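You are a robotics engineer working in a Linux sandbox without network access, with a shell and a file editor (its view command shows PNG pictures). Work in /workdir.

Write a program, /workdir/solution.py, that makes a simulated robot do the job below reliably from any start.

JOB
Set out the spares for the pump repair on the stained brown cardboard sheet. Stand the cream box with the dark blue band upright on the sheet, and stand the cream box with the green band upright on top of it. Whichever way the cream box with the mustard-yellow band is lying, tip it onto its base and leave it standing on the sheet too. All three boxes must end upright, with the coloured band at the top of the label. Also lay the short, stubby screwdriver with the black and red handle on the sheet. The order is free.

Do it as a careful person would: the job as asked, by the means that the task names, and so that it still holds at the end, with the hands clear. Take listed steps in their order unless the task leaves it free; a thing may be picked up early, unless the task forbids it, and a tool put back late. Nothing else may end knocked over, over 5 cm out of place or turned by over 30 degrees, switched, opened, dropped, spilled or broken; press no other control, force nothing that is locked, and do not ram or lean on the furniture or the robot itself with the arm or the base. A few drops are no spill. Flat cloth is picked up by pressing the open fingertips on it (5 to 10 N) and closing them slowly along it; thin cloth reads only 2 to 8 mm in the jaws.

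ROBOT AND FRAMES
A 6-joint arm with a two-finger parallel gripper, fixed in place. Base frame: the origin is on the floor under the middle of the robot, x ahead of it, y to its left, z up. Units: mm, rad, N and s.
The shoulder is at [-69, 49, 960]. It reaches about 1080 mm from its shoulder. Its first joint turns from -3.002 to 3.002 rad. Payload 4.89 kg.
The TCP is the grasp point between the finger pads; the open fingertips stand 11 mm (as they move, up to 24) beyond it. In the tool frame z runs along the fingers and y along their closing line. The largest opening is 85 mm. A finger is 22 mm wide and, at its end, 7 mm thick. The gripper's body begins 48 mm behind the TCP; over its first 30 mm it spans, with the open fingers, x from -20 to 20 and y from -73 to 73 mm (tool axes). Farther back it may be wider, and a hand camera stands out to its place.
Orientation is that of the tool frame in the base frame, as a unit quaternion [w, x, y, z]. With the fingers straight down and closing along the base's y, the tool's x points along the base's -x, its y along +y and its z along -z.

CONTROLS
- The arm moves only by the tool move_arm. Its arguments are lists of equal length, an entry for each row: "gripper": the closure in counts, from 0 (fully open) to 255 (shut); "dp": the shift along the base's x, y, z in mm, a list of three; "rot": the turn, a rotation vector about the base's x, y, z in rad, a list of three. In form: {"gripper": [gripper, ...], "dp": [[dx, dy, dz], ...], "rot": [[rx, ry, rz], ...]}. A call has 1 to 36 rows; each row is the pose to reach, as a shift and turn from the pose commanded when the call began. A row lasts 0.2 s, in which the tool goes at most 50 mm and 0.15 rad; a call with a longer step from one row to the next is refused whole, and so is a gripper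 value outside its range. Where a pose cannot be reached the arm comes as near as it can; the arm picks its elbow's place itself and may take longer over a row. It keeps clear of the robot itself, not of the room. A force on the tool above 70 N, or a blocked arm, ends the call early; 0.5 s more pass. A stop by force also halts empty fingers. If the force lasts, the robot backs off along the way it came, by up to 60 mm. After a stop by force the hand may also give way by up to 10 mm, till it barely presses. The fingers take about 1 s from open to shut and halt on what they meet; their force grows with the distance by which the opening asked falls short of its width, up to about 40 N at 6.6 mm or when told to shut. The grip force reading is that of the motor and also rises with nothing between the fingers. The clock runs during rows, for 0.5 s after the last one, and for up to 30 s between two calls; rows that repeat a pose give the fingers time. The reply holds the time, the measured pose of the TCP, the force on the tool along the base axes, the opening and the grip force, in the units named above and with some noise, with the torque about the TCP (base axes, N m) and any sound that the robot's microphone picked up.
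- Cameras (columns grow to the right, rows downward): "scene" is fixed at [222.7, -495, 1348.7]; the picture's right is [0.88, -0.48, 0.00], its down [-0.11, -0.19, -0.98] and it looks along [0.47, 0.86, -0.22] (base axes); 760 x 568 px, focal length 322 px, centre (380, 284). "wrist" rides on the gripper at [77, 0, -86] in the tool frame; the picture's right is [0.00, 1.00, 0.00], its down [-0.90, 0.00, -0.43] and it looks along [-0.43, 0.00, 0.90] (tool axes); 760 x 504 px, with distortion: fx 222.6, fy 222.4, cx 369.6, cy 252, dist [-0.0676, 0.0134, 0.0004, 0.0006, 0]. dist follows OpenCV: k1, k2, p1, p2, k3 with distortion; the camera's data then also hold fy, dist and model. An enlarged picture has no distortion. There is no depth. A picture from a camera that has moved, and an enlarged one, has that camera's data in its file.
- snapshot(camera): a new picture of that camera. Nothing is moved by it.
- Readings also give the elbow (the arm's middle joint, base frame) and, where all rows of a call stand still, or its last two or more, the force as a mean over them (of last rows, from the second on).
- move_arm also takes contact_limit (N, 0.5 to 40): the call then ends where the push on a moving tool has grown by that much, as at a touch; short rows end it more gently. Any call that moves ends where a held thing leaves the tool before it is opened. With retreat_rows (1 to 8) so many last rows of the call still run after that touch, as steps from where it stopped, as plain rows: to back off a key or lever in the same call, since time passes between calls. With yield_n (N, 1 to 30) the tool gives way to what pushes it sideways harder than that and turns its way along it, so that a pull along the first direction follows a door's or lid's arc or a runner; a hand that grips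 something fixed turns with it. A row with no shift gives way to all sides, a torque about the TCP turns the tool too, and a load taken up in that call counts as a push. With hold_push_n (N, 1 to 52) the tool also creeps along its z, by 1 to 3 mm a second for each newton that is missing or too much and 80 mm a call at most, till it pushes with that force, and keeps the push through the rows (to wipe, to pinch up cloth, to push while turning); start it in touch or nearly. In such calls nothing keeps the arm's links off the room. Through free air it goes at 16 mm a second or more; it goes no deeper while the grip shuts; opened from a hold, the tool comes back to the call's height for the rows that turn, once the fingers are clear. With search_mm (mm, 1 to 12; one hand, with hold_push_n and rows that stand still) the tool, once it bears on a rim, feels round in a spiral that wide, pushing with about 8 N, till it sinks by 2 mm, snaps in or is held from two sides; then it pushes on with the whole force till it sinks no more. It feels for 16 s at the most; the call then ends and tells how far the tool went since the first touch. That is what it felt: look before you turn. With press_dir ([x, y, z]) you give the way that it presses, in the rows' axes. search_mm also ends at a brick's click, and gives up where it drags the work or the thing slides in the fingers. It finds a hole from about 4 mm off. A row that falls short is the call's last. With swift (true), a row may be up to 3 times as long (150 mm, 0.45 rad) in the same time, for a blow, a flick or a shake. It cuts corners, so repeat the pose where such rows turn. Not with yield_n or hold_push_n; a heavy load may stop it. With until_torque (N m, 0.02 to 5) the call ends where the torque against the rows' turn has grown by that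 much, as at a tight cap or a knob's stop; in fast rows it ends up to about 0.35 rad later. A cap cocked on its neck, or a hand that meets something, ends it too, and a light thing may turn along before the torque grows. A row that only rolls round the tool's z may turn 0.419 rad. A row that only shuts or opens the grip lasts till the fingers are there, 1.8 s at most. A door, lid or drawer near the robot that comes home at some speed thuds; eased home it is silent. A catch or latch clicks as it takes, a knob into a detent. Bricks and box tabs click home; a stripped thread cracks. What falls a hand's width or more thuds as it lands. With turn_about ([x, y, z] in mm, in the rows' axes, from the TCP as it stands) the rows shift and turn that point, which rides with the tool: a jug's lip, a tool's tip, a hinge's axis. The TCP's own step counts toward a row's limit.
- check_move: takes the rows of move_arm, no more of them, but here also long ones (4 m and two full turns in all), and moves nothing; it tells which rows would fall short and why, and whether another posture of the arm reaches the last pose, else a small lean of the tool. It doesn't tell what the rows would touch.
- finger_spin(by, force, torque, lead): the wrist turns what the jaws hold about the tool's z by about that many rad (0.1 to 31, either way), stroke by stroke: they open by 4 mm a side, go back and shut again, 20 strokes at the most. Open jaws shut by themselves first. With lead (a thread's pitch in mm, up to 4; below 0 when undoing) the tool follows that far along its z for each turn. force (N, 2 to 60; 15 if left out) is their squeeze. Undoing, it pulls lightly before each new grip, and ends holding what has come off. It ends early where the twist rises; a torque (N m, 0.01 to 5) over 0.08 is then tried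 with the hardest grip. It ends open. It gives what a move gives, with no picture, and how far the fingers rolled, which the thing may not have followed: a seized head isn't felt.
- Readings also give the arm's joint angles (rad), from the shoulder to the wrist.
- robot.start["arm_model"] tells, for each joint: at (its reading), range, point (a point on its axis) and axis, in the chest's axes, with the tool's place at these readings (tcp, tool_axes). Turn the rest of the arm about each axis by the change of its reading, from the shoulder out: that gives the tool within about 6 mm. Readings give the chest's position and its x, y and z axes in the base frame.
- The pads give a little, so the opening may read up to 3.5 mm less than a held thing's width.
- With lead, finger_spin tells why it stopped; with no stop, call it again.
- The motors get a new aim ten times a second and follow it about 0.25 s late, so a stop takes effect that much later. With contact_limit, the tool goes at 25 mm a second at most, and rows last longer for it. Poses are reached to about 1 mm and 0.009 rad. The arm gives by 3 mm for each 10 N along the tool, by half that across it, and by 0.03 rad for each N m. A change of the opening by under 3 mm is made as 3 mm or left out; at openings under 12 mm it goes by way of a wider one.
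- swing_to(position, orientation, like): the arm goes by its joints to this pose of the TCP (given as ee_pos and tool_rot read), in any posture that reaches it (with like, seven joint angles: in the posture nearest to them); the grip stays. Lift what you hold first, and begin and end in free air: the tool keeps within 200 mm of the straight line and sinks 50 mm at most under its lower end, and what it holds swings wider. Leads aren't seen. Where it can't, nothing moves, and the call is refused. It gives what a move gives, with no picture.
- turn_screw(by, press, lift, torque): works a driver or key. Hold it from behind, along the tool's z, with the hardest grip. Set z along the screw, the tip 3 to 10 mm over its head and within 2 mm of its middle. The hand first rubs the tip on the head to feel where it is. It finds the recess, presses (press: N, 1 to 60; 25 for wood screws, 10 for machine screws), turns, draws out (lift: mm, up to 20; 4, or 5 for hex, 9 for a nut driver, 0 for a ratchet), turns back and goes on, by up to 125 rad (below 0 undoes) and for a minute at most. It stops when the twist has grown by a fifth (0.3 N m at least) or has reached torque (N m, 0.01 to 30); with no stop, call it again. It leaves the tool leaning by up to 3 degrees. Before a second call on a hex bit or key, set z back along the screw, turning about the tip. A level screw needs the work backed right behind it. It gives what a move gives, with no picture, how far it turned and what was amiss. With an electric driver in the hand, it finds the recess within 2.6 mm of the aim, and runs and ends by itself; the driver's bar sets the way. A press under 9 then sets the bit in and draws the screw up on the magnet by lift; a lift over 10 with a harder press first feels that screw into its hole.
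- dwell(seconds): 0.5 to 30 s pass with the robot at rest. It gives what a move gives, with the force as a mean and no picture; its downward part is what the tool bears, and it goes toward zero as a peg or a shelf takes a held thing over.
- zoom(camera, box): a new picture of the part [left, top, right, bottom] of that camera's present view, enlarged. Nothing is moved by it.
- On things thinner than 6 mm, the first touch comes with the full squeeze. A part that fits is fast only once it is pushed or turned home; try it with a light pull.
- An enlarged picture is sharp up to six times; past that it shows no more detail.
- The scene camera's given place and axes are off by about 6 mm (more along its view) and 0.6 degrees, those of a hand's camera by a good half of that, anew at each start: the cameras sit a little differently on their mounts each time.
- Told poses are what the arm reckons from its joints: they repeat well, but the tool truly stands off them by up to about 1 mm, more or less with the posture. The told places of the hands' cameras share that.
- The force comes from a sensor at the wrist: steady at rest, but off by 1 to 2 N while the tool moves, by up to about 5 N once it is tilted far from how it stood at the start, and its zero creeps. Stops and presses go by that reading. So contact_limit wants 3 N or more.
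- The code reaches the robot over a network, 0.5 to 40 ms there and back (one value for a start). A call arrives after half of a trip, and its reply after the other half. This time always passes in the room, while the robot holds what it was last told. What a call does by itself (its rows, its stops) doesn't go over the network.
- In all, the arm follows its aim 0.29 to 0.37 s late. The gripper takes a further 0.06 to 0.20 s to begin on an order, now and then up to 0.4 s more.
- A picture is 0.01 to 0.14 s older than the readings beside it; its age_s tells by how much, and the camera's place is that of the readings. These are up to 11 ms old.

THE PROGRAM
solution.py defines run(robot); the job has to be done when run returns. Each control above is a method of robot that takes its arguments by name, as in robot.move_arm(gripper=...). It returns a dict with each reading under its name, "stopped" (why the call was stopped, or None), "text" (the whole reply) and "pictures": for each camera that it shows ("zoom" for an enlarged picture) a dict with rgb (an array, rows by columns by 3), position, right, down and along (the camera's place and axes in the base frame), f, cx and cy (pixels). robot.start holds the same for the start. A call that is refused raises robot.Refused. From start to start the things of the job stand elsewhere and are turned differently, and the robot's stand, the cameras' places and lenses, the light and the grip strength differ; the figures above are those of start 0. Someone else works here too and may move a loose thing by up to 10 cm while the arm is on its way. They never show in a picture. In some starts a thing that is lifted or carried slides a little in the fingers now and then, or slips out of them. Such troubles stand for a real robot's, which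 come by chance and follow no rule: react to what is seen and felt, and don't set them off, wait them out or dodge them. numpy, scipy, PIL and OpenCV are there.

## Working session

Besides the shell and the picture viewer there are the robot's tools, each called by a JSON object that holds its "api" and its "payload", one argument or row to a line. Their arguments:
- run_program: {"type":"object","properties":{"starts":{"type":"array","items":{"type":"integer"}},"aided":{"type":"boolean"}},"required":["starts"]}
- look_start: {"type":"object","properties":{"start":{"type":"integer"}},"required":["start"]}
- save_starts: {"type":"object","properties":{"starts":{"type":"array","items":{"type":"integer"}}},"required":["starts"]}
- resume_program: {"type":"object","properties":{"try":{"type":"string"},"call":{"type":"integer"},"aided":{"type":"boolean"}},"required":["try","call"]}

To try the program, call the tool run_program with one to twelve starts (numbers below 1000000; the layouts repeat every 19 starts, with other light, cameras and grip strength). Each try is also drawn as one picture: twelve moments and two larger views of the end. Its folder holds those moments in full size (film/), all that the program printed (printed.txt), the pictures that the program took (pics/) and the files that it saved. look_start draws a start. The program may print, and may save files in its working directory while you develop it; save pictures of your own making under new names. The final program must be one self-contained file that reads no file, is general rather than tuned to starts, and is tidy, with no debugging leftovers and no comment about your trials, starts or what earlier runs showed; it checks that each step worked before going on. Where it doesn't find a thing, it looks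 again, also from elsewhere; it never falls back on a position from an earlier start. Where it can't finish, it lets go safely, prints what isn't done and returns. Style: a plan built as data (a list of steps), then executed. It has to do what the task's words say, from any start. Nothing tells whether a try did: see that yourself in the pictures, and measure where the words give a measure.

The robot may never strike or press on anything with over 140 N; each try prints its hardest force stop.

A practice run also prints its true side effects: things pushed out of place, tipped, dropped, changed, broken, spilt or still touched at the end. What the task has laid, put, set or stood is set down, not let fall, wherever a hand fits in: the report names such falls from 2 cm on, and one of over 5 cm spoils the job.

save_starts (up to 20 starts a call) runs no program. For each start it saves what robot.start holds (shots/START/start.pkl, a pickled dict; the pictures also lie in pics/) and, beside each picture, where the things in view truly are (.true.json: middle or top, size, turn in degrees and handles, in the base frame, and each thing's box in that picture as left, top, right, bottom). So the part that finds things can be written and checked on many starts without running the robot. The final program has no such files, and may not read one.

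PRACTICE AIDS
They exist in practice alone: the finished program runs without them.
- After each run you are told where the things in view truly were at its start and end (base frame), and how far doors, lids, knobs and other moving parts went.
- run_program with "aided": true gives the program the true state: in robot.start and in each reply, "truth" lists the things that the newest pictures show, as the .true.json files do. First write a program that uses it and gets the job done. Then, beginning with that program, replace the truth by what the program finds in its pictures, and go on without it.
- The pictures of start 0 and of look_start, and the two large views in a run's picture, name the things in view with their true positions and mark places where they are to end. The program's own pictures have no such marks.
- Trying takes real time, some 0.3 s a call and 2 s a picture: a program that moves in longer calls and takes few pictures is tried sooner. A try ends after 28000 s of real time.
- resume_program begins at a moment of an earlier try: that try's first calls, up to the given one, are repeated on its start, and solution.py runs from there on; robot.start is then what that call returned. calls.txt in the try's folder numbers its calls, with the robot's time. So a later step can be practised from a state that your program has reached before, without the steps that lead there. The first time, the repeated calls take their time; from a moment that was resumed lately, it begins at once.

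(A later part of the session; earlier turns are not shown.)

```bash
cd /workdir && cat dev/parts/g_job.py dev/parts/z_dev.py; cat dev/lg.py dev/sv.py dev/ld.py
```

```text
# ------------------------------------------------------------------------------------ the job

# Sets of views of the work, each as (side, azimuth, elevation). The later ones are for finding
# what the earlier ones miss.
SURVEYS = [
    [(1, 0.0, 0.85), (0, 0.0, 1.3), (-1, 0.0, 0.95)],
    [(1, -0.8, 0.9), (1, 0.8, 1.0), (-1, -0.8, 1.0), (-1, 0.8, 0.9)],
    [(2, 0.0, 1.0), (1, 0.0, 1.5), (-1, 0.0, 1.5), (-2, 0.0, 1.0)],
]
ATTEMPTS = 6        # for each thing


class Job:
    def __init__(self, robot):
        self.robot = robot
        self.arm = Arm(robot)
        self.scene = Scene(bench=self.arm.root[2] - 200)
        self.mount, self.cast = np.zeros(6), np.zeros(3)
        self.load = None
        self.not_set_down = set()
        self.failed_grips = {name: [] for name, _ in PLAN}

    # ---- looking

    def look(self):
        picture = self.robot.snapshot(camera="wrist")["pictures"]["wrist"]
        return View(picture, self.arm.hand, self.arm.opening, self.mount, self.cast)

    def go(self, goal, short_by=0.0):
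        if self.arm.hand.near(goal, 25, 0.2):
            self.arm.straight(goal)
        else:
            self.arm.send(Route(self.arm, self.scene, goal, self.load).rows(26 if self.load else 45, short_by))

    def look_from(self, viewpoints):
        """Pictures from the given hand poses, the nearest first."""
        views = []
        while viewpoints:
            nearest = min(viewpoints, key=lambda pose: np.linalg.norm(pose.p - self.arm.hand.p))
            viewpoints = without(viewpoints, nearest)
            self.go(nearest)
            views.append(self.look())
        return views

    def look_over(self, middle, half_width, survey):
        azimuth = bearing(middle - self.arm.root)
        across = heading(azimuth + np.pi / 2) * half_width
        return self.look_from([viewpoint(self.arm, self.scene, middle + side * across, azimuth + swing, elevation, 440)
                               for side, swing, elevation in survey])

    def find_bench_and_sheet(self):
        """Pan over the bench until its height is measured and the whole sheet is seen."""
        arm, scene = self.arm, self.scene
        first = View(self.robot.start["pictures"]["wrist"], arm.hand, arm.opening)
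        pixels = np.r_[[first.centre], np.argwhere(first.paint)[::20, ::-1]]
        points = onto_plane(first.camera, first.local_rays(pixels), scene.bench) - arm.root
        points = points[np.linalg.norm(points, axis=1) < 1000]
        azimuth = bearing(np.median(points, 0) if len(points) > 50 else arm.hand.p - arm.root)
        views = []
        for pan in (0, -0.7, 0.7, -1.4, 1.4):
            middle = (arm.root + 750 * heading(azimuth + pan)) * [1, 1, 0] + UP * scene.bench
            views += self.look_over(middle, 300, SURVEYS[0])
            calibration = calibrate(views)
            if calibration:
                (scene.bench, self.mount), self.cast = calibration, self.cast + colour_cast(views)
                for view in views:
                    view.correct(self.mount, self.cast)
                area = (arm.root[:2] - 1100, arm.root[:2] + 1100)
                scene.sheet = find_sheet(views, area, scene.bench, [])
                if scene.sheet:
                    return views
        raise Trouble(f"the {SHEET} was not found")

    def work_area(self, margin):
        scene = self.scene
        points = np.vstack([scene.sheet.points(0, 3)] + [pose.p for pose in scene.things.values()])
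        return points.min(0)[:2] - margin, points.max(0)[:2] + margin

    def survey(self, first_views=None):
        """Find all the things anew, with more views for as long as one is missing."""
        scene, views = self.scene, []
        known = {name: pose for name, pose in scene.things.items() if name in BOXES and name not in self.not_set_down}
        low, high = self.work_area(0)
        middle, half_width = np.r_[(low + high) / 2, scene.bench + 40], max(0.3 * np.linalg.norm(high - low), 150)
        area = self.work_area(200 if len(scene.things) == len(PLAN) else 700)
        for survey in [None] * bool(first_views) + SURVEYS:
            views = views[-4:] + (self.look_over(middle, half_width, survey) if survey else first_views)
            self.find_things(views, area, known)
            if scene.follow_sheet(views, scene.boxes()) and all(name in scene.things for name, _ in PLAN):
                break
            area = self.work_area(700)
        scene.top, scene.clutter = find_clutter(views, area, scene.bench, scene.sheet, scene.things)

    def find_things(self, views, area, known):
        scene = self.scene
        found = find_boxes(views, area, scene.bench, list(known.values()))
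        scene.things = {f"box {k}": box for k, box in enumerate(found)}
        named, unread = name_boxes(views, found, known)
        for face in (0, 1):
            if unread:
                views = views + self.look_from([self.label_viewpoint(box, face) for box in unread])
                named, unread = name_boxes(views, found, known)
        scene.things = {f"box {k}": box for k, box in enumerate(unread)}
        for name in sorted(named, key=lambda name: named[name].p[2]):
            scene.rest(name, named[name])
        driver = find_driver(views, area, scene.bench + DRIVER_RADIUS + SHEET_THICKNESS / 2, found)
        if driver:
            scene.rest(DRIVER, driver)

    def label_viewpoint(self, box, face):
        """A close view of the nearer (0) or farther (1) of the two faces that may bear the label."""
        inward = box.R[:, 1] * np.sign(box.R[:, 1] @ (box.p - self.arm.root)) * (-1) ** face
        elevation = 1.4 if abs(inward[2]) > 0.5 else 0.8
        return viewpoint(self.arm, self.scene, box.p, bearing(inward + 0.01 * unit(box.p)), elevation, 300)

    def locate(self, name, view):
        """Bring a thing's pose up to date from a close view."""
        was, others = self.scene.things[name], self.scene.boxes(but=name)
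        if name == DRIVER:
            now = find_driver([view], (was.p[:2] - 130, was.p[:2] + 130), was.p[2], others)
        else:
            others += [view.hand @ self.load.held] if self.load else []
            now = fit_box([view], was, others, resting_freedom())
            if box_score([view], now, others) < (0.45 if now.near(was, 5, 0.06) else 0.75):
                now = None
        if now is None:
            raise Trouble(f"the {name} is no longer where it was")
        self.scene.rest(name, now)

    # ---- handling

    def holding(self):
        return self.load is not None and self.arm.squeeze > 3 and self.arm.opening > GRIPS[self.load.name].least

    def check_load(self):
        """Make sure that the thing is still held, and see how it sits now. Gives the view."""
        if not self.holding():
            raise Trouble(f"the {self.load.name} is not in the hand")
        view = self.look()
        if self.load.name in BOXES:
            self.load.held = refit_held_box(view, self.load.held, self.scene.boxes())
        return view

    def take(self, name, places):
        """Pick a thing up with a grip that suits one of the places. Gives that place."""
        arm, scene = self.arm, self.scene
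        chosen_for = None
        for _ in range(5):
            if not (chosen_for and scene.things[name].near(chosen_for, 15, 0.15)):
                chosen_for, choice = scene.things[name], choose_grip(arm, scene, name, *places, self.failed_grips[name])
                if choice is None:
                    raise Trouble(f"no grip on the {name} is within reach")
                grip, goal = choice
            arm.asked = GRIPS[name].open
            self.go((scene.things[name] @ grip).backed(BACK_OFF))
            self.locate(name, self.look())
            if arm.hand.near((scene.things[name] @ grip).backed(BACK_OFF), 7, 0.12):
                break
        else:
            raise Trouble(f"the {name} does not keep still")
        target = scene.things[name] @ grip
        arm.straight(target.backed(BACK_OFF - 20))
        if arm.straight(target, step=5, contact_limit=5) and not arm.hand.near(target, 4, 0.1):
            self.failed_grips[name].append(grip)
            raise Trouble(f"the fingers met something beside the {name}")
        self.locate(name, self.look())
        if not arm.hand.near(scene.things[name] @ grip, 9, 0.25):
            raise Trouble(f"the {name} is not between the fingers")
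        arm.set_opening(GRIPS[name].shut)
        if arm.squeeze < 9:
            arm.set_opening(GRIPS[name].shut - 3)
        self.load = Load(name, grip.inverse())
        if not self.holding():
            self.failed_grips[name].append(grip)
            raise Trouble(f"the fingers did not close on the {name}")
        self.not_set_down.add(name)
        del scene.things[name]
        arm.straight(arm.hand.shifted(UP * HOVER), step=10)
        return goal

    def carry(self, support, place):
        """Bring the load over a place on its support, watching both on the way."""
        arm, scene = self.arm, self.scene
        for _ in range(8):
            view = self.check_load()
            goal = scene.frame_of(support) @ place
            if np.linalg.norm(goal.p - arm.hand.p) < 250 and support == SHEET:
                scene.follow_sheet([view], scene.boxes() + [arm.hand @ self.load.held] * (self.load.name in BOXES))
            elif np.linalg.norm(goal.p - arm.hand.p) < 250 and support in BOXES:
                if view.shows(scene.things[support].out(EDGE_POINTS), [arm.hand @ self.load.held]).mean() > 0.4:
                    self.locate(support, view)
            over = (scene.frame_of(support) @ place).shifted(UP * HOVER) @ self.load.held.inverse()
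            if arm.hand.near(over, 6, 0.06):
                return over
            self.go(over, short_by=130 if np.linalg.norm(over.p - arm.hand.p) > 220 else 0)
        raise Trouble(f"the {self.load.name} does not keep still in the hand")

    def set_down(self, support, place):
        arm, name = self.arm, self.load.name
        for _ in range(3):
            over = self.carry(support, place)
            arm.straight(over.shifted(-UP * 6))
            touched = arm.straight(over.shifted(-UP * (HOVER + 12)), step=3, contact_limit=4)
            goal = self.scene.frame_of(support) @ place
            if name == DRIVER and arm.hand.p[2] > over.p[2] - HOVER + 6:
                touched = arm.straight(over.shifted(-UP * HOVER), step=3, contact_limit=9) or touched
            self.check_load()
            now = arm.hand @ self.load.held
            if touched and (now.near(goal, 9, 0.12) or name == DRIVER):
                self.not_set_down.discard(name)
                return self.let_go()
            arm.straight(arm.hand.shifted(UP * HOVER), step=10)
        raise Trouble(f"the {name} does not come to rest in its place")

    def let_go(self):
        """Open the hand and draw it back."""
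        arm, load, self.load = self.arm, self.load, None
        if load:
            self.scene.rest(load.name, arm.hand @ load.held)
            arm.set_opening(GRIPS[load.name].open)
        arm.straight(arm.hand.backed(BACK_OFF))
        arm.asked = FULLY_OPEN

    def move(self, name, support, places):
        """Take a thing to one of the places; if it can't be set down there, back where it was."""
        origin = self.scene.things[name]
        goal = self.take(name, places)
        try:
            self.set_down(support, self.scene.frame_of(support).inverse() @ goal)
        except Trouble:
            if self.holding():
                self.set_down(None, origin)
            raise

    def advance(self, name, support):
        """Do a step of the plan, or first what it needs."""
        scene = self.scene
        in_the_way = scene.box_on(name) or scene.box_on(support) not in (None, name) and scene.box_on(support)
        if in_the_way:
            self.move(in_the_way, None, places_nearby(scene, in_the_way, yawed(0.0) @ scene.things[in_the_way].R))
        elif name in BOXES and scene.things[name].R[2, 2] < -0.5:
            self.move(name, None, places_nearby(scene, name, RESTING[1]))
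        elif support == SHEET:
            self.move(name, support, places_on_sheet(scene, name, self.arm.root))
        else:
            self.move(name, support, places_on_box(scene, support))

    def free_hand(self):
        """After trouble: lower whatever is still held until it rests, and draw back."""
        try:
            if self.holding():
                self.arm.straight(self.arm.hand.shifted(-UP * (self.arm.hand.p[2] - self.scene.bench)), step=4,
                                  contact_limit=4)
            self.let_go()
        except Trouble as trouble:
            print(f"While drawing back: {trouble}.")

    def steps_left(self):
        return [(name, support) for name, support in PLAN
                if name in self.not_set_down or not self.scene.has_done(name, support)]

    def work(self):
        attempts = dict.fromkeys(self.failed_grips, 0)
        self.survey(self.find_bench_and_sheet())
        while True:
            left = self.steps_left()
            possible = [(name, support) for name, support in left if name in self.scene.things
                        and support not in dict(left) and attempts[name] < ATTEMPTS]
            if not possible:
                return
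            name, support = possible[0]
            attempts[name] += 1
            try:
                self.advance(name, support)
            except Trouble as trouble:
                print(f"Looking again: {trouble}.")
                self.free_hand()
            self.survey()


def run(robot):
    job = Job(robot)
    try:
        job.work()
    except Trouble as trouble:
        print(f"Stopped: {trouble}.")
    left = job.steps_left()
    for name, support in left:
        print(f"Not done: the {name} is not set out on the {support}.")
    if not left:
        print("All the spares are set out.")


# ---- dev only
import pickle as _pk, time as _tm, traceback as _tb
_LOG=open('dev.txt','w'); _VIEWS=[]; _T0=_tm.process_time()
def _f(x):
    if isinstance(x,Pose):
        if x.p.ndim>1: return f'<{len(x.p)} poses>'
        return f'({np.round(x.p,1).tolist()} x{np.round(x.R[:,0],2).tolist()} z{np.round(x.R[:,2],2).tolist()})'
    if isinstance(x,(list,tuple)): return '['+', '.join(_f(v) for v in x)+']'
    if isinstance(x,dict): return '{'+', '.join(f'{k}: {_f(v)}' for k,v in x.items())+'}'
    if isinstance(x,np.ndarray): return str(np.round(x,3).tolist()) if x.size<8 else '<arr>'
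    if isinstance(x,View): return f'V{getattr(x,"n","?")}'
    if isinstance(x,float): return '%.2f'%x
    return str(x) if isinstance(x,(str,int,type(None))) else type(x).__name__
def _note(*a): print('%6.1f'%(_tm.process_time()-_T0),*a,file=_LOG,flush=True)
class _Robot:
    def __init__(s,r): s.r=r; s.start=r.start; s.Refused=r.Refused; s.n=0
    def move_arm(s,**k):
        s.n+=1
        try: o=s.r.move_arm(**k)
        except s.Refused as e: _note('REFUSED',e); raise
        x=[l for l in o['text'].split('\n') if not l.startswith(('clock','ee_pos','tool_rot','force','moment','grip_w','grasp_f','joint','elbow','chest','mean force'))]
        _note(f'   #{s.n} t={o["clock"]} rows={len(k["dp"])} cl={k.get("contact_limit")} p={o["ee_pos"]} F={o["force"]} w={o["grip_width"]}/{o["grasp_force"]} q7={o["joint angles"][6]}',[l[:70] for l in x] or '')
        return o
    def snapshot(s,**k):
        s.n+=1; o=s.r.snapshot(**k); s.truth=o.get('truth'); s.pic=o['pictures']['wrist']; return o
def _wrap(owner,name,args=True):
    f=getattr(owner,name) if owner else globals()[name]
    def g(*a,**k):
        if owner: _note('>',name,_f(list(a[1:])) if args else '')
        r=f(*a,**k)
        if not owner: _note(' =',name,_f(r))
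        return r
    setattr(owner,name,g) if owner else globals().__setitem__(name,g)
for _n in ('advance','take','carry','set_down','let_go','free_hand','survey'): _wrap(Job,_n)
for _n in ('calibrate','name_boxes','find_driver','choose_grip','track_sheet'): _wrap(None,_n)
_look=Job.look
def _look2(s):
    v=_look(s); v.n=len(_VIEWS)
    _VIEWS.append(dict(pic=s.robot.pic,hand=(s.arm.hand.p,s.arm.hand.R),w=s.arm.opening,mount=s.mount,cast=s.cast,bench=s.scene.bench,call=s.robot.n,truth=s.robot.truth,
        things={k:(p.p,p.R) for k,p in s.scene.things.items()},load=s.load and (s.load.name,s.load.held.p,s.load.held.R)))
    _note(f'   #{s.robot.n} look V{v.n}',[(t['name'][:6],t['centre'],t['yaw'],t['tilt']) for t in s.robot.truth or [] if 'yaw' in t and t['name'][:6] in ('gasket','oily c','fuel f','pump d','stubby')] or '')
    return v
Job.look=_look2
_fb=find_boxes
def find_boxes(views,area,bench,expected):
    r=_fb(views,area,bench,expected); _note(' = find_boxes',_f(views),[(np.round(b.p).tolist(),round(float(box_score(views,b,without(r,b))),2)) for b in r]); return r
_rh=refit_held_box
def refit_held_box(view,held,others):
    r=_rh(view,held,others); _note(' = held',np.round(r.p,1).tolist(),'was',np.round(held.p,1).tolist(),'turned',np.round(turn_between(held.R,r.R),3).tolist(),'score %.2f'%box_score([view],view.hand@r,others),'box at',np.round((view.hand@r).p,1).tolist()); return r
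_lc=Job.locate
def _locate(s,name,view):
    was=s.scene.things[name]; o=s.scene.boxes(but=name)+([view.hand@s.load.held] if s.load else [])
    if name!=DRIVER:
        b=fit_box([view],was,o,resting_freedom()); _note(' = locate',name,np.round(b.p-was.p,1).tolist(),'%.3f'%turn_between(was.R,b.R)[2],'score %.2f'%box_score([view],b,o))
    return _lc(s,name,view)
Job.locate=_locate
_ri=Route.__init__
def _route(s,arm,scene,goal,load=None):
    try: _ri(s,arm,scene,goal,load)
    finally:
        _,reach,gap,height=room_for(arm,scene,s._poses(s.bends,np.linspace(0,3,31)),arm.opening,load=load)
        _note(' = route to',_f(goal),'reach %.0f gap %.0f height %.0f..%.0f'%(reach.min(),gap.min(),height.min(),height.max()),np.round(s.bends).astype(int).tolist())
Route.__init__=_route
_run=run
def run(robot):
    try: _run(_Robot(robot))
    except Exception: _note(_tb.format_exc()); print(_tb.format_exc()[-900:])
    finally: _pk.dump(_VIEWS,open('views.pkl','wb')); _LOG.close()
import sys,re
d=sys.argv[1]; a,b=(int(x) for x in sys.argv[2:4]); keep=sys.argv[4] if len(sys.argv)>4 else ''
last=''; n=0
for l in open(f'/workdir/runs/{d}/dev.txt'):
    m=re.search(r'#(\d+) ',l)
    if m: n=int(m.group(1))
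    l=l[7:].rstrip()
    if ' look V' in l and '[' in l:
        h,t=l.split(' [',1); T=eval('['+t); ch=[x for x in T if repr(x) not in last]; last+=repr(ch); l=h+' '+(str(ch) if ch else '')
    l=l.replace('-band box','').replace('.0,',',').replace('.0]',']').replace(' cl=None','').replace(', ',',')
    l=re.sub(r' \[\[-?\d+,.*\]\]$','',l) if 'route' in l else l
    if a<=n<=b and re.search(keep,l): print(l[:230])
exec(open('/workdir/dev/ld.py').read())
ims=[]
for a in sys.argv[3:]:
    d,ii=a.split(':'); L,view=views(d)
    for i in ii.split(','):
        im=L[int(i)]['pic']['rgb'].copy(); cv2.putText(im,d+':'+i,(5,20),0,.6,(255,255,0),2); ims.append(cv2.resize(im,None,fx=float(sys.argv[2]),fy=float(sys.argv[2]),interpolation=cv2.INTER_AREA))
c=int(sys.argv[1])
while len(ims)%c: ims.append(ims[0]*0)
cv2.imwrite('/tmp/m.png',np.vstack([np.hstack(ims[i:i+c]) for i in range(0,len(ims),c)])[...,::-1])
import pickle,glob,time,sys
exec(''.join(open(f).read() for f in sorted(glob.glob('/workdir/dev/parts/[a-y]_*.py'))))
NM={'gasket':BLUE,'fuel f':GREEN,'pump d':YELLOW,'stubby':DRIVER,'oily c':SHEET}
def mk(e):
    q=e['q']; return View(e['pic'],Pose(np.array(e['p']),Rotation.from_quat([*q[1:],q[0]]).as_matrix()),e['w'])
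def tr(e): return {NM[t['name'][:6]]:t for t in e['truth'] if t['name'][:6] in NM and 'yaw' in t}
def load(d):
    L=pickle.load(open(f'/workdir/runs/{d}/log.pkl','rb'))
    import os
    c=f'/workdir/runs/{d}/cal.pkl'
    if not os.path.exists(c):
        V=[mk(e) for e in L if e['cam']=='wrist' and e['tag'].startswith(('survey','hover','after','final'))]
        pickle.dump((*calibrate(V),),open(c,'wb'))
    z,m=pickle.load(open(c,'rb')); cast=colour_cast([mk(e) for e in L[:3]])
    def view(i): v=mk(L[i]); v.correct(m,cast); return v
    return L,z,view
def draw(v,boxes,im=None,col=(255,0,0)):
    im=v.rgb.copy() if im is None else im
    for b in boxes:
        for u in v.pixels(b.out(EDGE_POINTS)): cv2.circle(im,(int(round(u[0])),int(round(u[1]))),0,col,-1)
    return im
def views(d):
    L=pickle.load(open(f'/workdir/runs/{d}/views.pkl','rb'))
    def view(i,e=None):
        c=L[-1] if e is None else L[e]; e=L[i]
        return View(e['pic'],Pose(*e['hand']),e['w'],c['mount'],c['cast'])
    return L,view
def truebox(t):
    R=yawed(np.radians(t['yaw'])) if t['tilt']<45 else yawed(np.radians(-47.))@RESTING[1]
    return Pose(np.array(t['centre']),R)
```

View /workdir/start0/pics/000_scene.png

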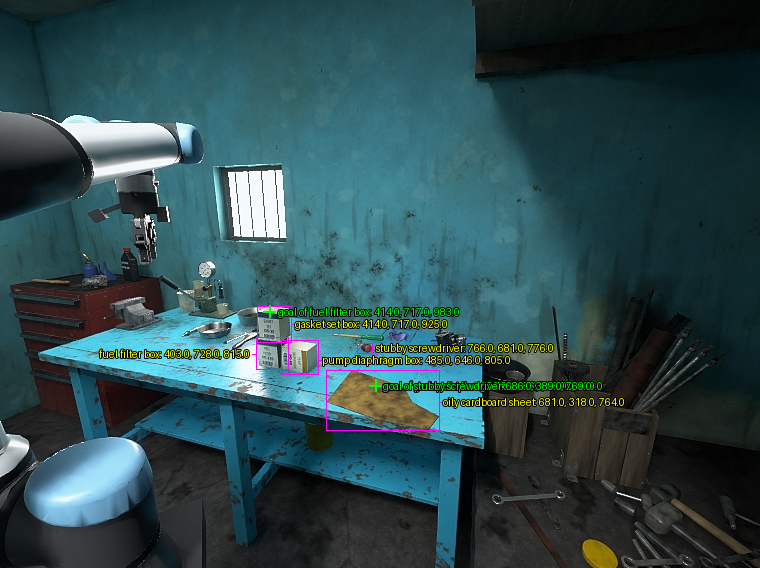

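```bash
cd /workdir && ls runs/006_start0 runs/006_start0/film | head -40; ls shots | head -30; python dev/lg.py 006_start0 0 30
```

```text
runs/006_start0:
calls.txt
dev.txt
film
film.png
pics
printed.txt
solution.py
views.pkl

runs/006_start0/film:
00_0s.png
01_30s.png
02_51s.png
03_84s.png
04_111s.png
05_135s.png
06_180s.png
07_219s.png
08_283s.png
09_359s.png
10_425s.png
11_524s.png
0
1
10
11
12
13
14
15
16
17
18
2
3
4
5
6
7
8
9
 = route to ([-53.5,640.6,1078.5] x[-0.23,-0.72,-0.65] z[0.2,0.62,-0.76]) reach 145 gap 450 height 185..342
   #1 t=4.4 rows=17 p=[-53.9,639.9,1078.9] F=[1,0.7,-0.6] w=85.3/0.1 q7=0.274
   #2 look V0 [('gasket',[414,717,925],-45,0),('oily c',[681,318,764],-45,1),('fuel f',[403,728,815],-45,0),('pump d',[485,646,805],-47,90),('stubby',[766,681,776],100,0)]
 = route to ([282.6,709.8,1122.2] x[-0.29,-0.93,-0.23] z[0.07,0.22,-0.97]) reach 122 gap 450 height 185..230
   #3 t=7.4 rows=11 p=[282.9,710.1,1122] F=[0.3,-0.1,-0.2] w=85.3/0.3 q7=-0.187
   #4 look V1 
 = route to ([526.8,485.9,1091.3] x[-0.24,-0.77,-0.59] z[0.18,0.56,-0.81]) reach 121 gap 450 height 198..230
   #5 t=10.4 rows=11 p=[527,486,1091.1] F=[0.7,0.9,-0.5] w=85.3/0.1 q7=-0.721
   #6 look V2 
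 = calibrate [759.58,[0.002,-2.141,-7.121,-0.003,-0.001,0.002]]
 = route to ([385.9,563.1,1078.1] x[-0.64,-0.41,-0.65] z[0.55,0.35,-0.76]) reach 144 gap 450 height 185..198
   #7 t=14.2 rows=10 p=[385.3,563.3,1078] F=[1.6,-0.8,-0.3] w=85.3/0.0 q7=0.278
   #8 look V3 
 = route to ([687.6,399.5,1121.8] x[-0.82,-0.52,-0.23] z[0.19,0.12,-0.97]) reach 122 gap 450 height 184..230
   #9 t=17.2 rows=11 p=[688.2,398.9,1122.1] F=[0.5,-0.1,-0.1] w=85.3/0.0 q7=-0.188
   #10 look V4 
 = route to ([730.1,70.9,1090.9] x[-0.68,-0.43,-0.59] z[0.5,0.32,-0.81]) reach 122 gap 450 height 198..230
   #11 t=20.2 rows=11 p=[729.8,71.4,1091.1] F=[1.5,0,-0.8] w=85.3/0.1 q7=-0.726
   #12 look V5 
 = calibrate [760.64,[-1.871,-0.017,-5.754,-0.002,-0.003,0.001]]
> survey [[V0,V1,V2,V3,V4,V5]]
 = find_boxes [V0,V1,V2,V3,V4,V5] [([414,718,925],0.96),([485,647,805],0.92),([403,729,815],0.85)]
 = name_boxes [{blue: ([413.9,717.8,925] x[0.71,-0.7,-0] z[-0,-0,1]),green: ([402.8,729.3,814.8] x[0.71,-0.7,-0] z[-0,-0,1])},[([485.4,647.1,805.4] x[-0,0,-1] z[-0.68,0.74,0])]]
 = route to ([389.8,559,1042.2] x[-0.52,-0.48,-0.71] z[0.52,0.48,-0.7]) reach 94 gap 100 height 146..197
   #13 t=30.2 rows=17 p=[390,559.3,1042.5] F=[1.8,-0.5,-1] w=85.3/0.0 q7=0.091
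   #14 look V6 
 = name_boxes [{blue: ([413.9,717.8,925] x[0.71,-0.7,-0] z[-0,-0,1]),green: ([402.8,729.3,814.8] x[0.71,-0.7,-0] z[-0,-0,1])},[([485.4,647.1,805.4] x[-0,0,-1] z[-0.68,0.74,0])]]
 = route to ([470.6,641.9,1075.1] x[0.92,0.33,-0.23] z[-0.22,-0.08,-0.97]) reach 21 gap 81 height 143..182
   #15 t=36.6 rows=26 p=[462.1,632.9,1070.6] F=[-0.6,0.4,-0.1] w=85.3/0.1 q7=-2.402
   #16 t=38.1 rows=4 p=[470.4,642.1,1075.2] F=[-0.1,0,0.2] w=85.3/0.0 q7=-2.702
   #17 look V7 
 = name_boxes [{blue: ([413.9,717.8,925] x[0.71,-0.7,-0] z[-0,-0,1]),green: ([402.8,729.3,814.8] x[0.71,-0.7,-0] z[-0,-0,1])},[([485.4,647.1,805.4] x[-0,0,-1] z[-0.68,0.74,0])]]
 = find_driver ([766.2,656.5,779.6] x[-0.34,0.94,0] z[0,0,1])
 = track_sheet ([0,0,0] x[1,0,0] z[0,0,1])
 = route to ([404.6,367.7,1119.2] x[-0.66,-0.37,-0.65] z[0.57,0.32,-0.76]) reach 21 gap 82 height 182..225
   #18 t=45.6 rows=25 p=[418.1,422.3,1110.4] F=[1.6,-0.2,-0.6] w=85.3/0.0 q7=-0.475
   #19 t=47.6 rows=7 p=[404.3,367.6,1119.8] F=[1.8,-0.2,-0.5] w=85.3/0.1 q7=0.037
   #20 look V8 
 = route to ([623.5,319.4,1162.9] x[-0.85,-0.48,-0.23] z[0.2,0.11,-0.97]) reach 83 gap 282 height 225..265
   #21 t=50.7 rows=9 p=[622.9,319.1,1162.5] F=[0.5,0,-0.4] w=85.3/0.0 q7=-0.225
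   #22 look V9 
 = route to ([575.2,119.6,1131.9] x[-0.7,-0.4,-0.59] z[0.51,0.29,-0.81]) reach 111 gap 387 height 238..264
   #23 t=53.5 rows=8 p=[575.8,120.4,1132.4] F=[1.8,-0.4,-0.8] w=85.3/0.1 q7=-0.634
   #24 look V10 
 = find_boxes [V2,V3,V4,V5,V8,V9,V10] [([414,718,925],0.97),([485,647,805],0.94),([403,729,815],0.75)]
 = name_boxes [{blue: ([414.1,718,924.7] x[0.71,-0.7,-0] z[0,-0,1]),green: ([403.3,728.9,814.6] x[0.71,-0.71,-0] z[-0,-0,1])},[([485.4,646.8,805.2] x[-0,0,-1] z[-0.67,0.74,0])]]
 = route to ([389.5,559.1,1042.1] x[-0.52,-0.47,-0.71] z[0.52,0.48,-0.7]) reach 83 gap 100 height 145..238
   #25 t=61.4 rows=14 p=[389,558.5,1041.7] F=[1.6,-0.5,-1.2] w=85.3/0.2 q7=0.096
   #26 look V11 
 = name_boxes [{blue: ([414.1,718,924.7] x[0.71,-0.7,-0] z[0,-0,1]),yellow: ([485.4,646.8,805.2] x[-0,0,-1] z[0.67,-0.74,-0]),green: ([403.3,728.9,814.6] x[0.71,-0.71,-0] z[-0,-0,1])},[]]
 = find_driver ([767.3,655.8,779.6] x[-0.26,0.97,0] z[0,0,1])
 = track_sheet ([0,-0.1,0] x[1,0,0] z[0,0,1])
> advance [stubby screwdriver,cardboard sheet]
> take [stubby screwdriver,[<220 poses>,<arr>]]
 = choose_grip [([-0,4.6,16.5] x[-1,-0,-0] z[0,-0.27,-0.96]),([700,339.9,782.1] x[-0.64,0.77,0] z[0,0,1])]
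 = route to ([743.6,649.5,865.9] x[0.26,-0.97,-0] z[0.26,0.07,-0.96]) reach 23 gap 69 height 82..264
   #27 t=71.3 rows=16 p=[743.9,649.3,865.7] F=[0.8,-0.1,-0.2] w=54.4/0.0 q7=-1.204
   #28 look V12 
 = find_driver ([769.8,655.3,777.1] x[-0.18,0.98,0] z[0,0,1])
   #29 t=72.5 rows=2 p=[750.8,652,847.1] F=[0.9,-0.4,0.4] w=54.4/0.1 q7=-1.122
   #30 t=75.6 rows=12 cl=5 p=[765.4,654.6,793.3] F=[0.9,-0.7,0] w=54.4/0.0 q7=-1.129
```

```bash
cd /workdir && python dev/lg.py 006_start0 30 500 '^>|=|look V' | grep -v route | cut -c1-200 | head -190
```

```text
   #30 t=75.6 rows=12 cl=5 p=[765.4,654.6,793.3] F=[0.9,-0.7,0] w=54.4/0.0 q7=-1.129
   #31 look V13 
 = find_driver ([768,657.1,777.1] x[-0.2,0.98,0] z[0,0,1])
   #32 t=77.6 rows=3 p=[765.3,654.7,793.6] F=[1,-0.5,0] w=34.7/39.3 q7=-1.129
   #33 t=79.1 rows=4 p=[765,654.6,831.6] F=[0.7,-0.3,-1.6] w=34.7/39.1 q7=-1.129
> set_down [cardboard sheet,([1740,1440,16.5] x[-0.64,0.77,0] z[0,0,1])]
> carry [cardboard sheet,([1740,1440,16.5] x[-0.64,0.77,0] z[0,0,1])]
   #34 look V14 [('stubby',[766,681,815],100,0)]
   #35 t=81.8 rows=11 p=[739.4,552.2,834.3] F=[1.3,0.4,-0.2] w=26.9/0.0 q7=-1.356 ['stopped in row 6: the held thing left the tool; the commanded pose is ']
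> free_hand []
> let_go []
   #36 t=83.7 rows=3 p=[739.3,552.2,834.4] F=[1.3,0.5,-0.4] w=54.1/0.0 q7=-1.356
   #37 t=85.4 rows=5 p=[721.6,545,906.5] F=[0.8,-0.1,-0.6] w=54.1/0.2 q7=-1.353
> survey []
   #38 t=89.7 rows=15 p=[574.2,422.4,1163.4] F=[0.6,-0.1,-0.4] w=84.7/0.0 q7=-0.216
   #39 look V15 [('stubby',[805,674,770],132,154)]
   #40 t=92.9 rows=9 p=[599.7,169.4,1131.5] F=[1.3,0.1,-1] w=84.7/0.0 q7=-0.707
   #41 look V16 
   #42 t=96.9 rows=13 p=[311.6,479.1,1119.1] F=[1.9,-0.6,-1.4] w=84.7/0.1 q7=0.162
   #43 look V17 
 = find_boxes [V15,V16,V17] [([485,647,805],0.95),([414,718,924],0.95),([403,729,814],0.78)]
 = name_boxes [{yellow: ([485.3,646.9,805.2] x[-0,0,-1] z[0.67,-0.74,-0]),blue: ([414,718.2,924.5] x[0.71,-0.7,-0] z[0,-0,1]),green: ([403,729.5,814.4] x[0.71,-0.7,-0] z[-0,-0,1])},[]]
 = find_driver ([818.2,653.1,779.6] x[-0.71,0.71,0] z[0,0,1])
 = track_sheet ([0.1,-0.1,0] x[1,0,0] z[0,0,1])
> advance [stubby screwdriver,cardboard sheet]
> take [stubby screwdriver,[<220 poses>,<arr>]]
 = choose_grip [([-0,7,18.7] x[1,0,0] z[0,-0.35,-0.94]),([700,339.9,782.1] x[-0.64,0.77,0] z[0,0,1])]
   #44 t=105.0 rows=18 p=[794.9,629.4,866] F=[0.9,0.1,-0.6] w=54.1/0.2 q7=1.347
   #45 look V18 
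 = find_driver ([821.6,656.1,777.1] x[-0.69,0.72,0] z[0,0,1])
   #46 t=106.1 rows=2 p=[802.9,637.9,847.1] F=[0.9,-0.4,-0.8] w=54.1/0.2 q7=1.37
   #47 t=109.0 rows=11 cl=5 p=[815.7,650.8,796.6] F=[1,-0.4,-0.3] w=54.1/0.0 q7=1.375
   #48 look V19 
 = find_driver ([821.1,656.1,777.1] x[-0.66,0.75,0] z[0,0,1])
   #49 t=111.0 rows=3 p=[815.9,650.9,796.7] F=[0.4,-1,1.9] w=35.7/39.2 q7=1.375
   #50 t=112.5 rows=4 p=[816,651.2,834.2] F=[1.2,-0.4,-1.8] w=35.7/39.1 q7=1.377
> set_down [cardboard sheet,([1740,1440,16.5] x[-0.64,0.77,0] z[0,0,1])]
> carry [cardboard sheet,([1740,1440,16.5] x[-0.64,0.77,0] z[0,0,1])]
   #51 look V20 [('stubby',[805,675,807],133,154)]
   #52 t=116.5 rows=12 p=[731.5,459.8,837.8] F=[1.1,0.1,-1.2] w=35.4/39.2 q7=1.297
   #53 look V21 [('stubby',[723,484,810],128,152)]
 = track_sheet ([0.3,2.1,0] x[1,0,0] z[0,0,1])
   #54 t=119.8 rows=8 p=[694.9,335.5,839] F=[0.8,0,-1.2] w=35.4/38.6 q7=1.145
   #55 look V22 [('stubby',[686,360,811],129,152)]
 = track_sheet ([-0,0.1,0] x[1,-0,0] z[0,0,1])
   #56 t=120.8 rows=1 p=[695,335.8,832.5] F=[0.9,0.1,-1] w=35.4/39.7 q7=1.145
   #57 t=123.8 rows=15 cl=4 p=[694,335.5,803.8] F=[1.3,-0.3,-0.1] w=35.4/39.2 q7=1.145 ['stopped in row 13: the force on the tool changed by as much as was ask']
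   #58 look V23 [('stubby',[685,360,775],128,152)]
> let_go []
   #59 t=125.6 rows=3 p=[694.1,335.4,803.9] F=[1.1,-0.3,-0.2] w=53.7/0.0 q7=1.143
   #60 t=127.3 rows=5 p=[673.8,317.9,873.8] F=[1.1,0,-0.6] w=53.7/0.0 q7=1.124
> survey []
   #61 t=132.2 rows=18 p=[599.8,170,1132.1] F=[1.5,-0.3,-1.4] w=85.3/0.0 q7=-0.707
   #62 look V24 [('stubby',[685,359,775],128,154)]
   #63 t=135.3 rows=9 p=[573.6,422.5,1162.2] F=[0.3,-0.3,-0.1] w=85.3/0.1 q7=-0.215
   #64 look V25 
   #65 t=138.7 rows=10 p=[312.3,478.1,1119.8] F=[1.9,-0.6,-1.1] w=85.3/0.1 q7=0.161
   #66 look V26 
 = find_boxes [V24,V25,V26] [([414,718,925],0.96),([486,647,806],0.95),([403,729,815],0.76)]
 = name_boxes [{blue: ([414.1,717.8,925.2] x[0.71,-0.7,-0] z[0,-0,1]),yellow: ([485.6,647.1,805.9] x[-0,0,-1] z[0.68,-0.73,-0]),green: ([403,728.8,815.2] x[0.71,-0.7,-0] z[-0,-0,1])},[]]
 = find_driver ([701.5,341,779.6] x[-0.63,0.77,0] z[0,0,1])
 = track_sheet ([0.1,-0.1,0] x[1,0,0] z[0,0,1])
> advance [blue,cardboard sheet]
> take [blue,[<220 poses>,<arr>]]
 = choose_grip [([-0,0,22] x[-1,0,-0] z[0,0,-1]),([660,249.9,820.6] x[0.5,-0.87,0] z[0,0,1])]
   #67 t=146.3 rows=19 p=[413.7,719.1,1023.2] F=[0,-0.2,0.4] w=85.3/0.1 q7=1.721
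   #68 look V27 
 = locate blue [0.5,-1,-0.1] -0.010 score 1.00
   #69 t=147.5 rows=2 p=[414.7,716.3,1002.2] F=[-0.1,0,-0.2] w=85.3/0.1 q7=1.726
   #70 t=150.4 rows=11 cl=5 p=[415.1,716.9,947.3] F=[0.4,-0.3,0.1] w=85.3/0.0 q7=1.735
   #71 look V28 
 = locate blue [0.3,-0.1,-0] -0.013 score 0.90
   #72 t=152.3 rows=3 p=[415.2,717.1,949] F=[1,0.1,0.9] w=68.7/22.9 q7=1.735
   #73 t=153.8 rows=4 p=[415.3,717.3,985.4] F=[0.5,-0.2,-0.9] w=68.3/20.9 q7=1.735
> set_down [cardboard sheet,([1700,1350,55] x[0.5,-0.87,0] z[0,0,1])]
> carry [cardboard sheet,([1700,1350,55] x[0.5,-0.87,0] z[0,0,1])]
   #74 look V29 [('gasket',[415,718,960],-45,0),('fuel f',[403,729,815],-45,0)]
 = held [-0.5,0.4,28.8] was [-0,-0,22] turned [0.002,0.005,-0.001] score 0.98 box at [416,717.3,956.6]
   #75 t=157.7 rows=21 p=[434.3,523.6,928.8] F=[0.5,-0.2,0.2] w=64.9/0.0 q7=1.532 ['heard: thud','stopped in row 10: the held thing left the tool; the commanded pose is']
> free_hand []
> let_go []
   #76 t=159.4 rows=3 p=[434.3,523.5,928.8] F=[-0.1,0.1,0.2] w=85.3/0.0 q7=1.531
   #77 t=161.2 rows=6 p=[434,523.1,1003.9] F=[0.2,0.5,-0.1] w=85.3/0.0 q7=1.532
> survey []
   #78 t=166.1 rows=18 p=[312.6,478.8,1118.8] F=[1.6,-0.3,-1.5] w=85.3/0.1 q7=0.164
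   #79 look V30 [('gasket',[427,571,815],-45,0)]
   #80 t=169.4 rows=10 p=[574.3,421.5,1163.1] F=[0.5,-0.4,-0.9] w=85.3/0.1 q7=-0.22
   #81 look V31 
   #82 t=172.6 rows=9 p=[598.5,170.1,1131.8] F=[1.6,-0.3,-0.9] w=85.3/0.1 q7=-0.714
   #83 look V32 
 = find_boxes [V30,V31,V32] [([427,571,816],0.97),([404,729,816],0.94),([485,646,807],0.94)]
 = name_boxes [{blue: ([427.4,571.5,815.7] x[0.71,-0.71,-0] z[-0,-0,1]),green: ([403.5,729.3,815.5] x[0.71,-0.71,-0] z[-0,-0,1]),yellow: ([485.3,646.1,806.6] x[-0,-0,-1] z[0.67,-0.75,-0])},[]]
 = find_driver ([702.7,341.2,779.6] x[-0.66,0.75,0] z[0,0,1])
 = track_sheet ([0,0,0] x[1,0,0] z[0,0,1])
> advance [blue,cardboard sheet]
> take [blue,[<220 poses>,<arr>]]
 = choose_grip [([-8.2,0,30.7] x[0.97,0,0.26] z[0.26,0,-0.97]),([670,249.9,820.6] x[0.34,-0.94,0] z[0,0,1])]
   #84 t=180.4 rows=21 p=[408.1,591.3,919.4] F=[0.3,-0.8,0.7] w=85.3/0.0 q7=-1.412
   #85 look V33 
 = locate blue [-1.2,0.1,-0.1] -0.001 score 1.00
   #86 t=181.5 rows=2 p=[410.4,587.6,899.6] F=[0.8,-0.8,0.9] w=85.3/0.1 q7=-1.419
   #87 t=184.6 rows=12 cl=5 p=[420.7,577.2,846.3] F=[0.9,-0.7,0.8] w=85.3/0.0 q7=-1.443
   #88 look V34 
 = locate blue [-0.4,-0.5,0] 0.001 score 0.00
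> free_hand []
> let_go []
   #89 t=186.6 rows=6 p=[407.2,590.4,918.8] F=[0.8,-1.3,-0.1] w=85.3/0.0 q7=-1.415
> survey []
   #90 t=192.1 rows=21 p=[312.4,479.2,1119] F=[1.5,-0.6,-1.2] w=85.3/0.1 q7=0.157
   #91 look V35 
   #92 t=195.6 rows=10 p=[574.5,422,1162.6] F=[0.8,-0.2,-0.2] w=85.3/0.1 q7=-0.22
   #93 look V36 
   #94 t=198.7 rows=9 p=[599.2,170.6,1132] F=[1.3,0.1,-0.9] w=85.3/0.0 q7=-0.709
   #95 look V37 
 = find_boxes [V35,V36,V37] [([427,571,815],0.96),([404,729,815],0.95),([485,646,806],0.95)]
 = name_boxes [{blue: ([427.4,571.1,815.2] x[0.71,-0.71,-0] z[0,-0,1]),green: ([403.6,728.9,815.2] x[0.71,-0.71,-0] z[-0,-0,1]),yellow: ([485.3,645.7,806.2] x[-0,-0,-1] z[0.67,-0.75,-0])},[]]
 = find_driver ([702.3,340.3,779.6] x[-0.65,0.76,0] z[0,0,1])
 = track_sheet ([0,0,0] x[1,0,0] z[0,0,1])
> advance [blue,cardboard sheet]
> take [blue,[<220 poses>,<arr>]]
 = choose_grip [([-8.2,0,30.7] x[0.97,0,0.26] z[0.26,0,-0.97]),([660,249.9,820.6] x[0.5,-0.87,0] z[0,0,1])]
   #96 t=206.2 rows=21 p=[407.4,590.3,918.8] F=[0.9,-0.8,0.8] w=85.3/0.1 q7=-1.405
   #97 look V38 
 = locate blue [-1,0.4,-0.1] 0.000 score 1.00
   #98 t=207.4 rows=2 p=[411,588,899.5] F=[0.7,-0.9,0.6] w=85.3/0.1 q7=-1.426
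   #99 t=210.5 rows=12 cl=5 p=[420.7,577.1,846.4] F=[0.7,-0.9,0.6] w=85.3/0.1 q7=-1.447
   #100 look V39 
 = locate blue [-0.7,-0.4,0] -0.002 score 0.84
   #101 t=212.4 rows=3 p=[420.8,577.2,847.2] F=[0.4,-0.7,3.9] w=68.0/15.5 q7=-1.445
   #102 t=213.9 rows=4 p=[420.5,577.1,884.2] F=[0.8,-1,-0.8] w=68.0/15.7 q7=-1.445
> set_down [cardboard sheet,([1700,1350,55] x[0.5,-0.87,0] z[0,0,1])]
> carry [cardboard sheet,([1700,1350,55] x[0.5,-0.87,0] z[0,0,1])]
   #103 look V40 [('gasket',[427,571,852],-45,0)]
 = held [-2.4,-0.1,36.3] was [-0,0,31.8] turned [-0,-0.012,-0] score 1.00 box at [425.4,572.1,848.6]
   #104 t=219.1 rows=14 p=[564.9,344.2,899.7] F=[0.2,-0.6,-0.3] w=68.0/15.3 q7=-1.822
   #105 look V41 [('gasket',[570,336,868],-48,3)]
 = held [-1.4,0.2,36.7] was [-2.4,-0.1,36.3] turned [0.001,0.016,0] score 1.00 box at [569,336.4,864]
 = track_sheet ([0,2.4,0] x[1,0,0] z[0,0,1])
   #106 t=223.1 rows=8 p=[655.7,256.6,894.5] F=[0.5,-0.7,-0.1] w=68.0/15.1 q7=-1.805
   #107 look V42 [('gasket',[660,249,862],-61,0)]
 = held [-1.5,0.4,36.6] was [-1.4,0.2,36.7] turned [0.001,0.003,0] score 1.00 box at [659.2,249.5,858.7]
 = track_sheet ([0,0,0] x[1,0,0] z[0,0,1])
   #108 t=224.1 rows=1 p=[656.3,257.5,888] F=[0.5,-1.1,-0.2] w=68.0/15.2 q7=-1.805
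   #109 t=227.3 rows=15 cl=4 p=[656.5,256.7,854.8] F=[0.2,-0.8,1.3] w=68.0/15.8 q7=-1.819 ['stopped in row 14: the force on the tool changed by as much as was ask']
   #110 look V43 [('gasket',[661,249,823],-60,1)]
 = held [-1.4,0.4,36.5] was [-1.5,0.4,36.6] turned [-0,-0.004,-0.001] score 1.00 box at [660.1,250,819.1]
> let_go []
   #111 t=229.0 rows=3 p=[656.5,256.7,854.9] F=[0.3,-1.3,1.1] w=85.3/0.1 q7=-1.819
   #112 t=230.7 rows=5 p=[647.4,272.5,927.8] F=[0.6,-0.7,0] w=85.3/0.0 q7=-1.789
> survey []
   #113 t=235.8 rows=19 p=[599,170.5,1131.3] F=[1,-0.4,-1] w=85.3/0.0 q7=-0.714
   #114 look V44 [('gasket',[660,250,821],-60,1)]
   #115 t=238.9 rows=9 p=[574.3,421.9,1162.7] F=[0.9,-0.3,-0.5] w=85.3/0.0 q7=-0.213
   #116 look V45 
   #117 t=242.2 rows=10 p=[313.2,478.5,1119.5] F=[1.6,-0.3,-0.8] w=85.3/0.0 q7=0.161
   #118 look V46 
 = find_boxes [V44,V45,V46] [([660,251,821],0.97),([485,647,805],0.95),([403,730,815],0.95)]
 = name_boxes [{blue: ([660.4,251,821.3] x[0.51,-0.86,0] z[-0,0,1]),yellow: ([485.2,647.3,805.4] x[-0,0,-1] z[0.67,-0.74,-0]),green: ([403.3,729.9,815.2] x[0.71,-0.71,-0] z[-0,-0,1])},[]]
 = find_driver ([702.9,341,779.6] x[-0.63,0.78,0] z[0,0,1])
 = track_sheet ([0,-0.1,0] x[1,0,0] z[0,0,1])
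> advance [yellow,cardboard sheet]
> take [yellow,[<220 poses>,<arr>]]
 = choose_grip [([-26.7,0,26.7] x[-0.71,0,-0.71] z[0.71,0,-0.71]),([590,359.9,820.6] x[0.5,-0.87,0] z[0,0,1])]
   #119 t=249.9 rows=23 p=[538.7,587.8,886.1] F=[-1.1,1.2,-1] w=85.3/0.0 q7=1.232
   #120 look V47 
 = locate yellow [1.1,-0.4,-0] 0.008 score 0.91
   #121 t=251.1 rows=2 p=[530.4,599,871.1] F=[-1,1.5,-1.2] w=85.3/0.1 q7=1.23
   #122 t=253.9 rows=11 cl=5 p=[504.2,626.7,831.8] F=[-1.6,1.4,-1.6] w=85.3/0.0 q7=1.299
   #123 look V48 
 = locate yellow [-0.4,-1.8,-0] -0.001 score 0.75
   #124 t=256.3 rows=3 p=[504.3,626.6,832.3] F=[-1,1.2,-0.6] w=68.3/17.1 q7=1.299
   #125 t=257.8 rows=4 p=[504,626.5,869.9] F=[-1.3,1.2,-2.9] w=68.0/17.2 q7=1.299
> set_down [cardboard sheet,([1630,1460,55] x[0.5,-0.87,0] z[0,0,1])]
> carry [cardboard sheet,([1630,1460,55] x[0.5,-0.87,0] z[0,0,1])]
   #126 look V49 [('pump d',[484,648,843],-54,90)]
 = held [0.6,0.6,44.8] was [0,-0,37.7] turned [0.001,-0.01,0.003] score 0.96 box at [482.7,650.5,838.7]
   #127 t=261.8 rows=9 p=[527.1,504.9,901.1] F=[-1,1,-1.6] w=68.0/16.8 q7=1.286
   #128 look V50 [('pump d',[515,516,862],-53,66)]
 = held [-1.7,0.7,47.5] was [0.6,0.6,44.8] turned [0.001,-0.037,0] score 1.00 box at [513.9,517.3,857.1]
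 = track_sheet None
   #129 t=266.9 rows=14 p=[572.4,389.1,892.5] F=[1.5,-2.7,0.3] w=68.0/16.6 q7=1.792
   #130 look V51 [('pump d',[587,364,862],-60,1)]
 = held [-2.3,0.4,46.1] was [-1.7,0.7,47.5] turned [-0.001,-0.01,-0.001] score 1.00 box at [589.2,360.9,860]
 = track_sheet ([-2.5,5,0] x[1,-0,0] z[0,0,1])
   #131 t=267.9 rows=1 p=[573.8,386.9,885.1] F=[1.1,-2.3,0.3] w=68.0/17.7 q7=1.782
   #132 t=271.3 rows=15 cl=4 p=[573.6,387.7,850.9] F=[0.9,-3.1,0.9] w=68.0/17.3 q7=1.78 ['stopped in row 14: the force on the tool changed by as much as was ask']
   #133 look V52 [('pump d',[588,363,820],-60,0)]
 = held [-2.4,0.6,46.2] was [-2.3,0.4,46.1] turned [-0,-0.012,0.001] score 1.00 box at [590.4,360,817.9]
> let_go []
   #134 t=273.1 rows=3 p=[573.2,387.9,851] F=[1.1,-3.1,1.5] w=85.3/0.1 q7=1.78
```

```bash
cd /workdir && python dev/sv.py 3 0.66 006_start0:0,1,2,3,4,5,8,9,10
```

```text
(no output)
```

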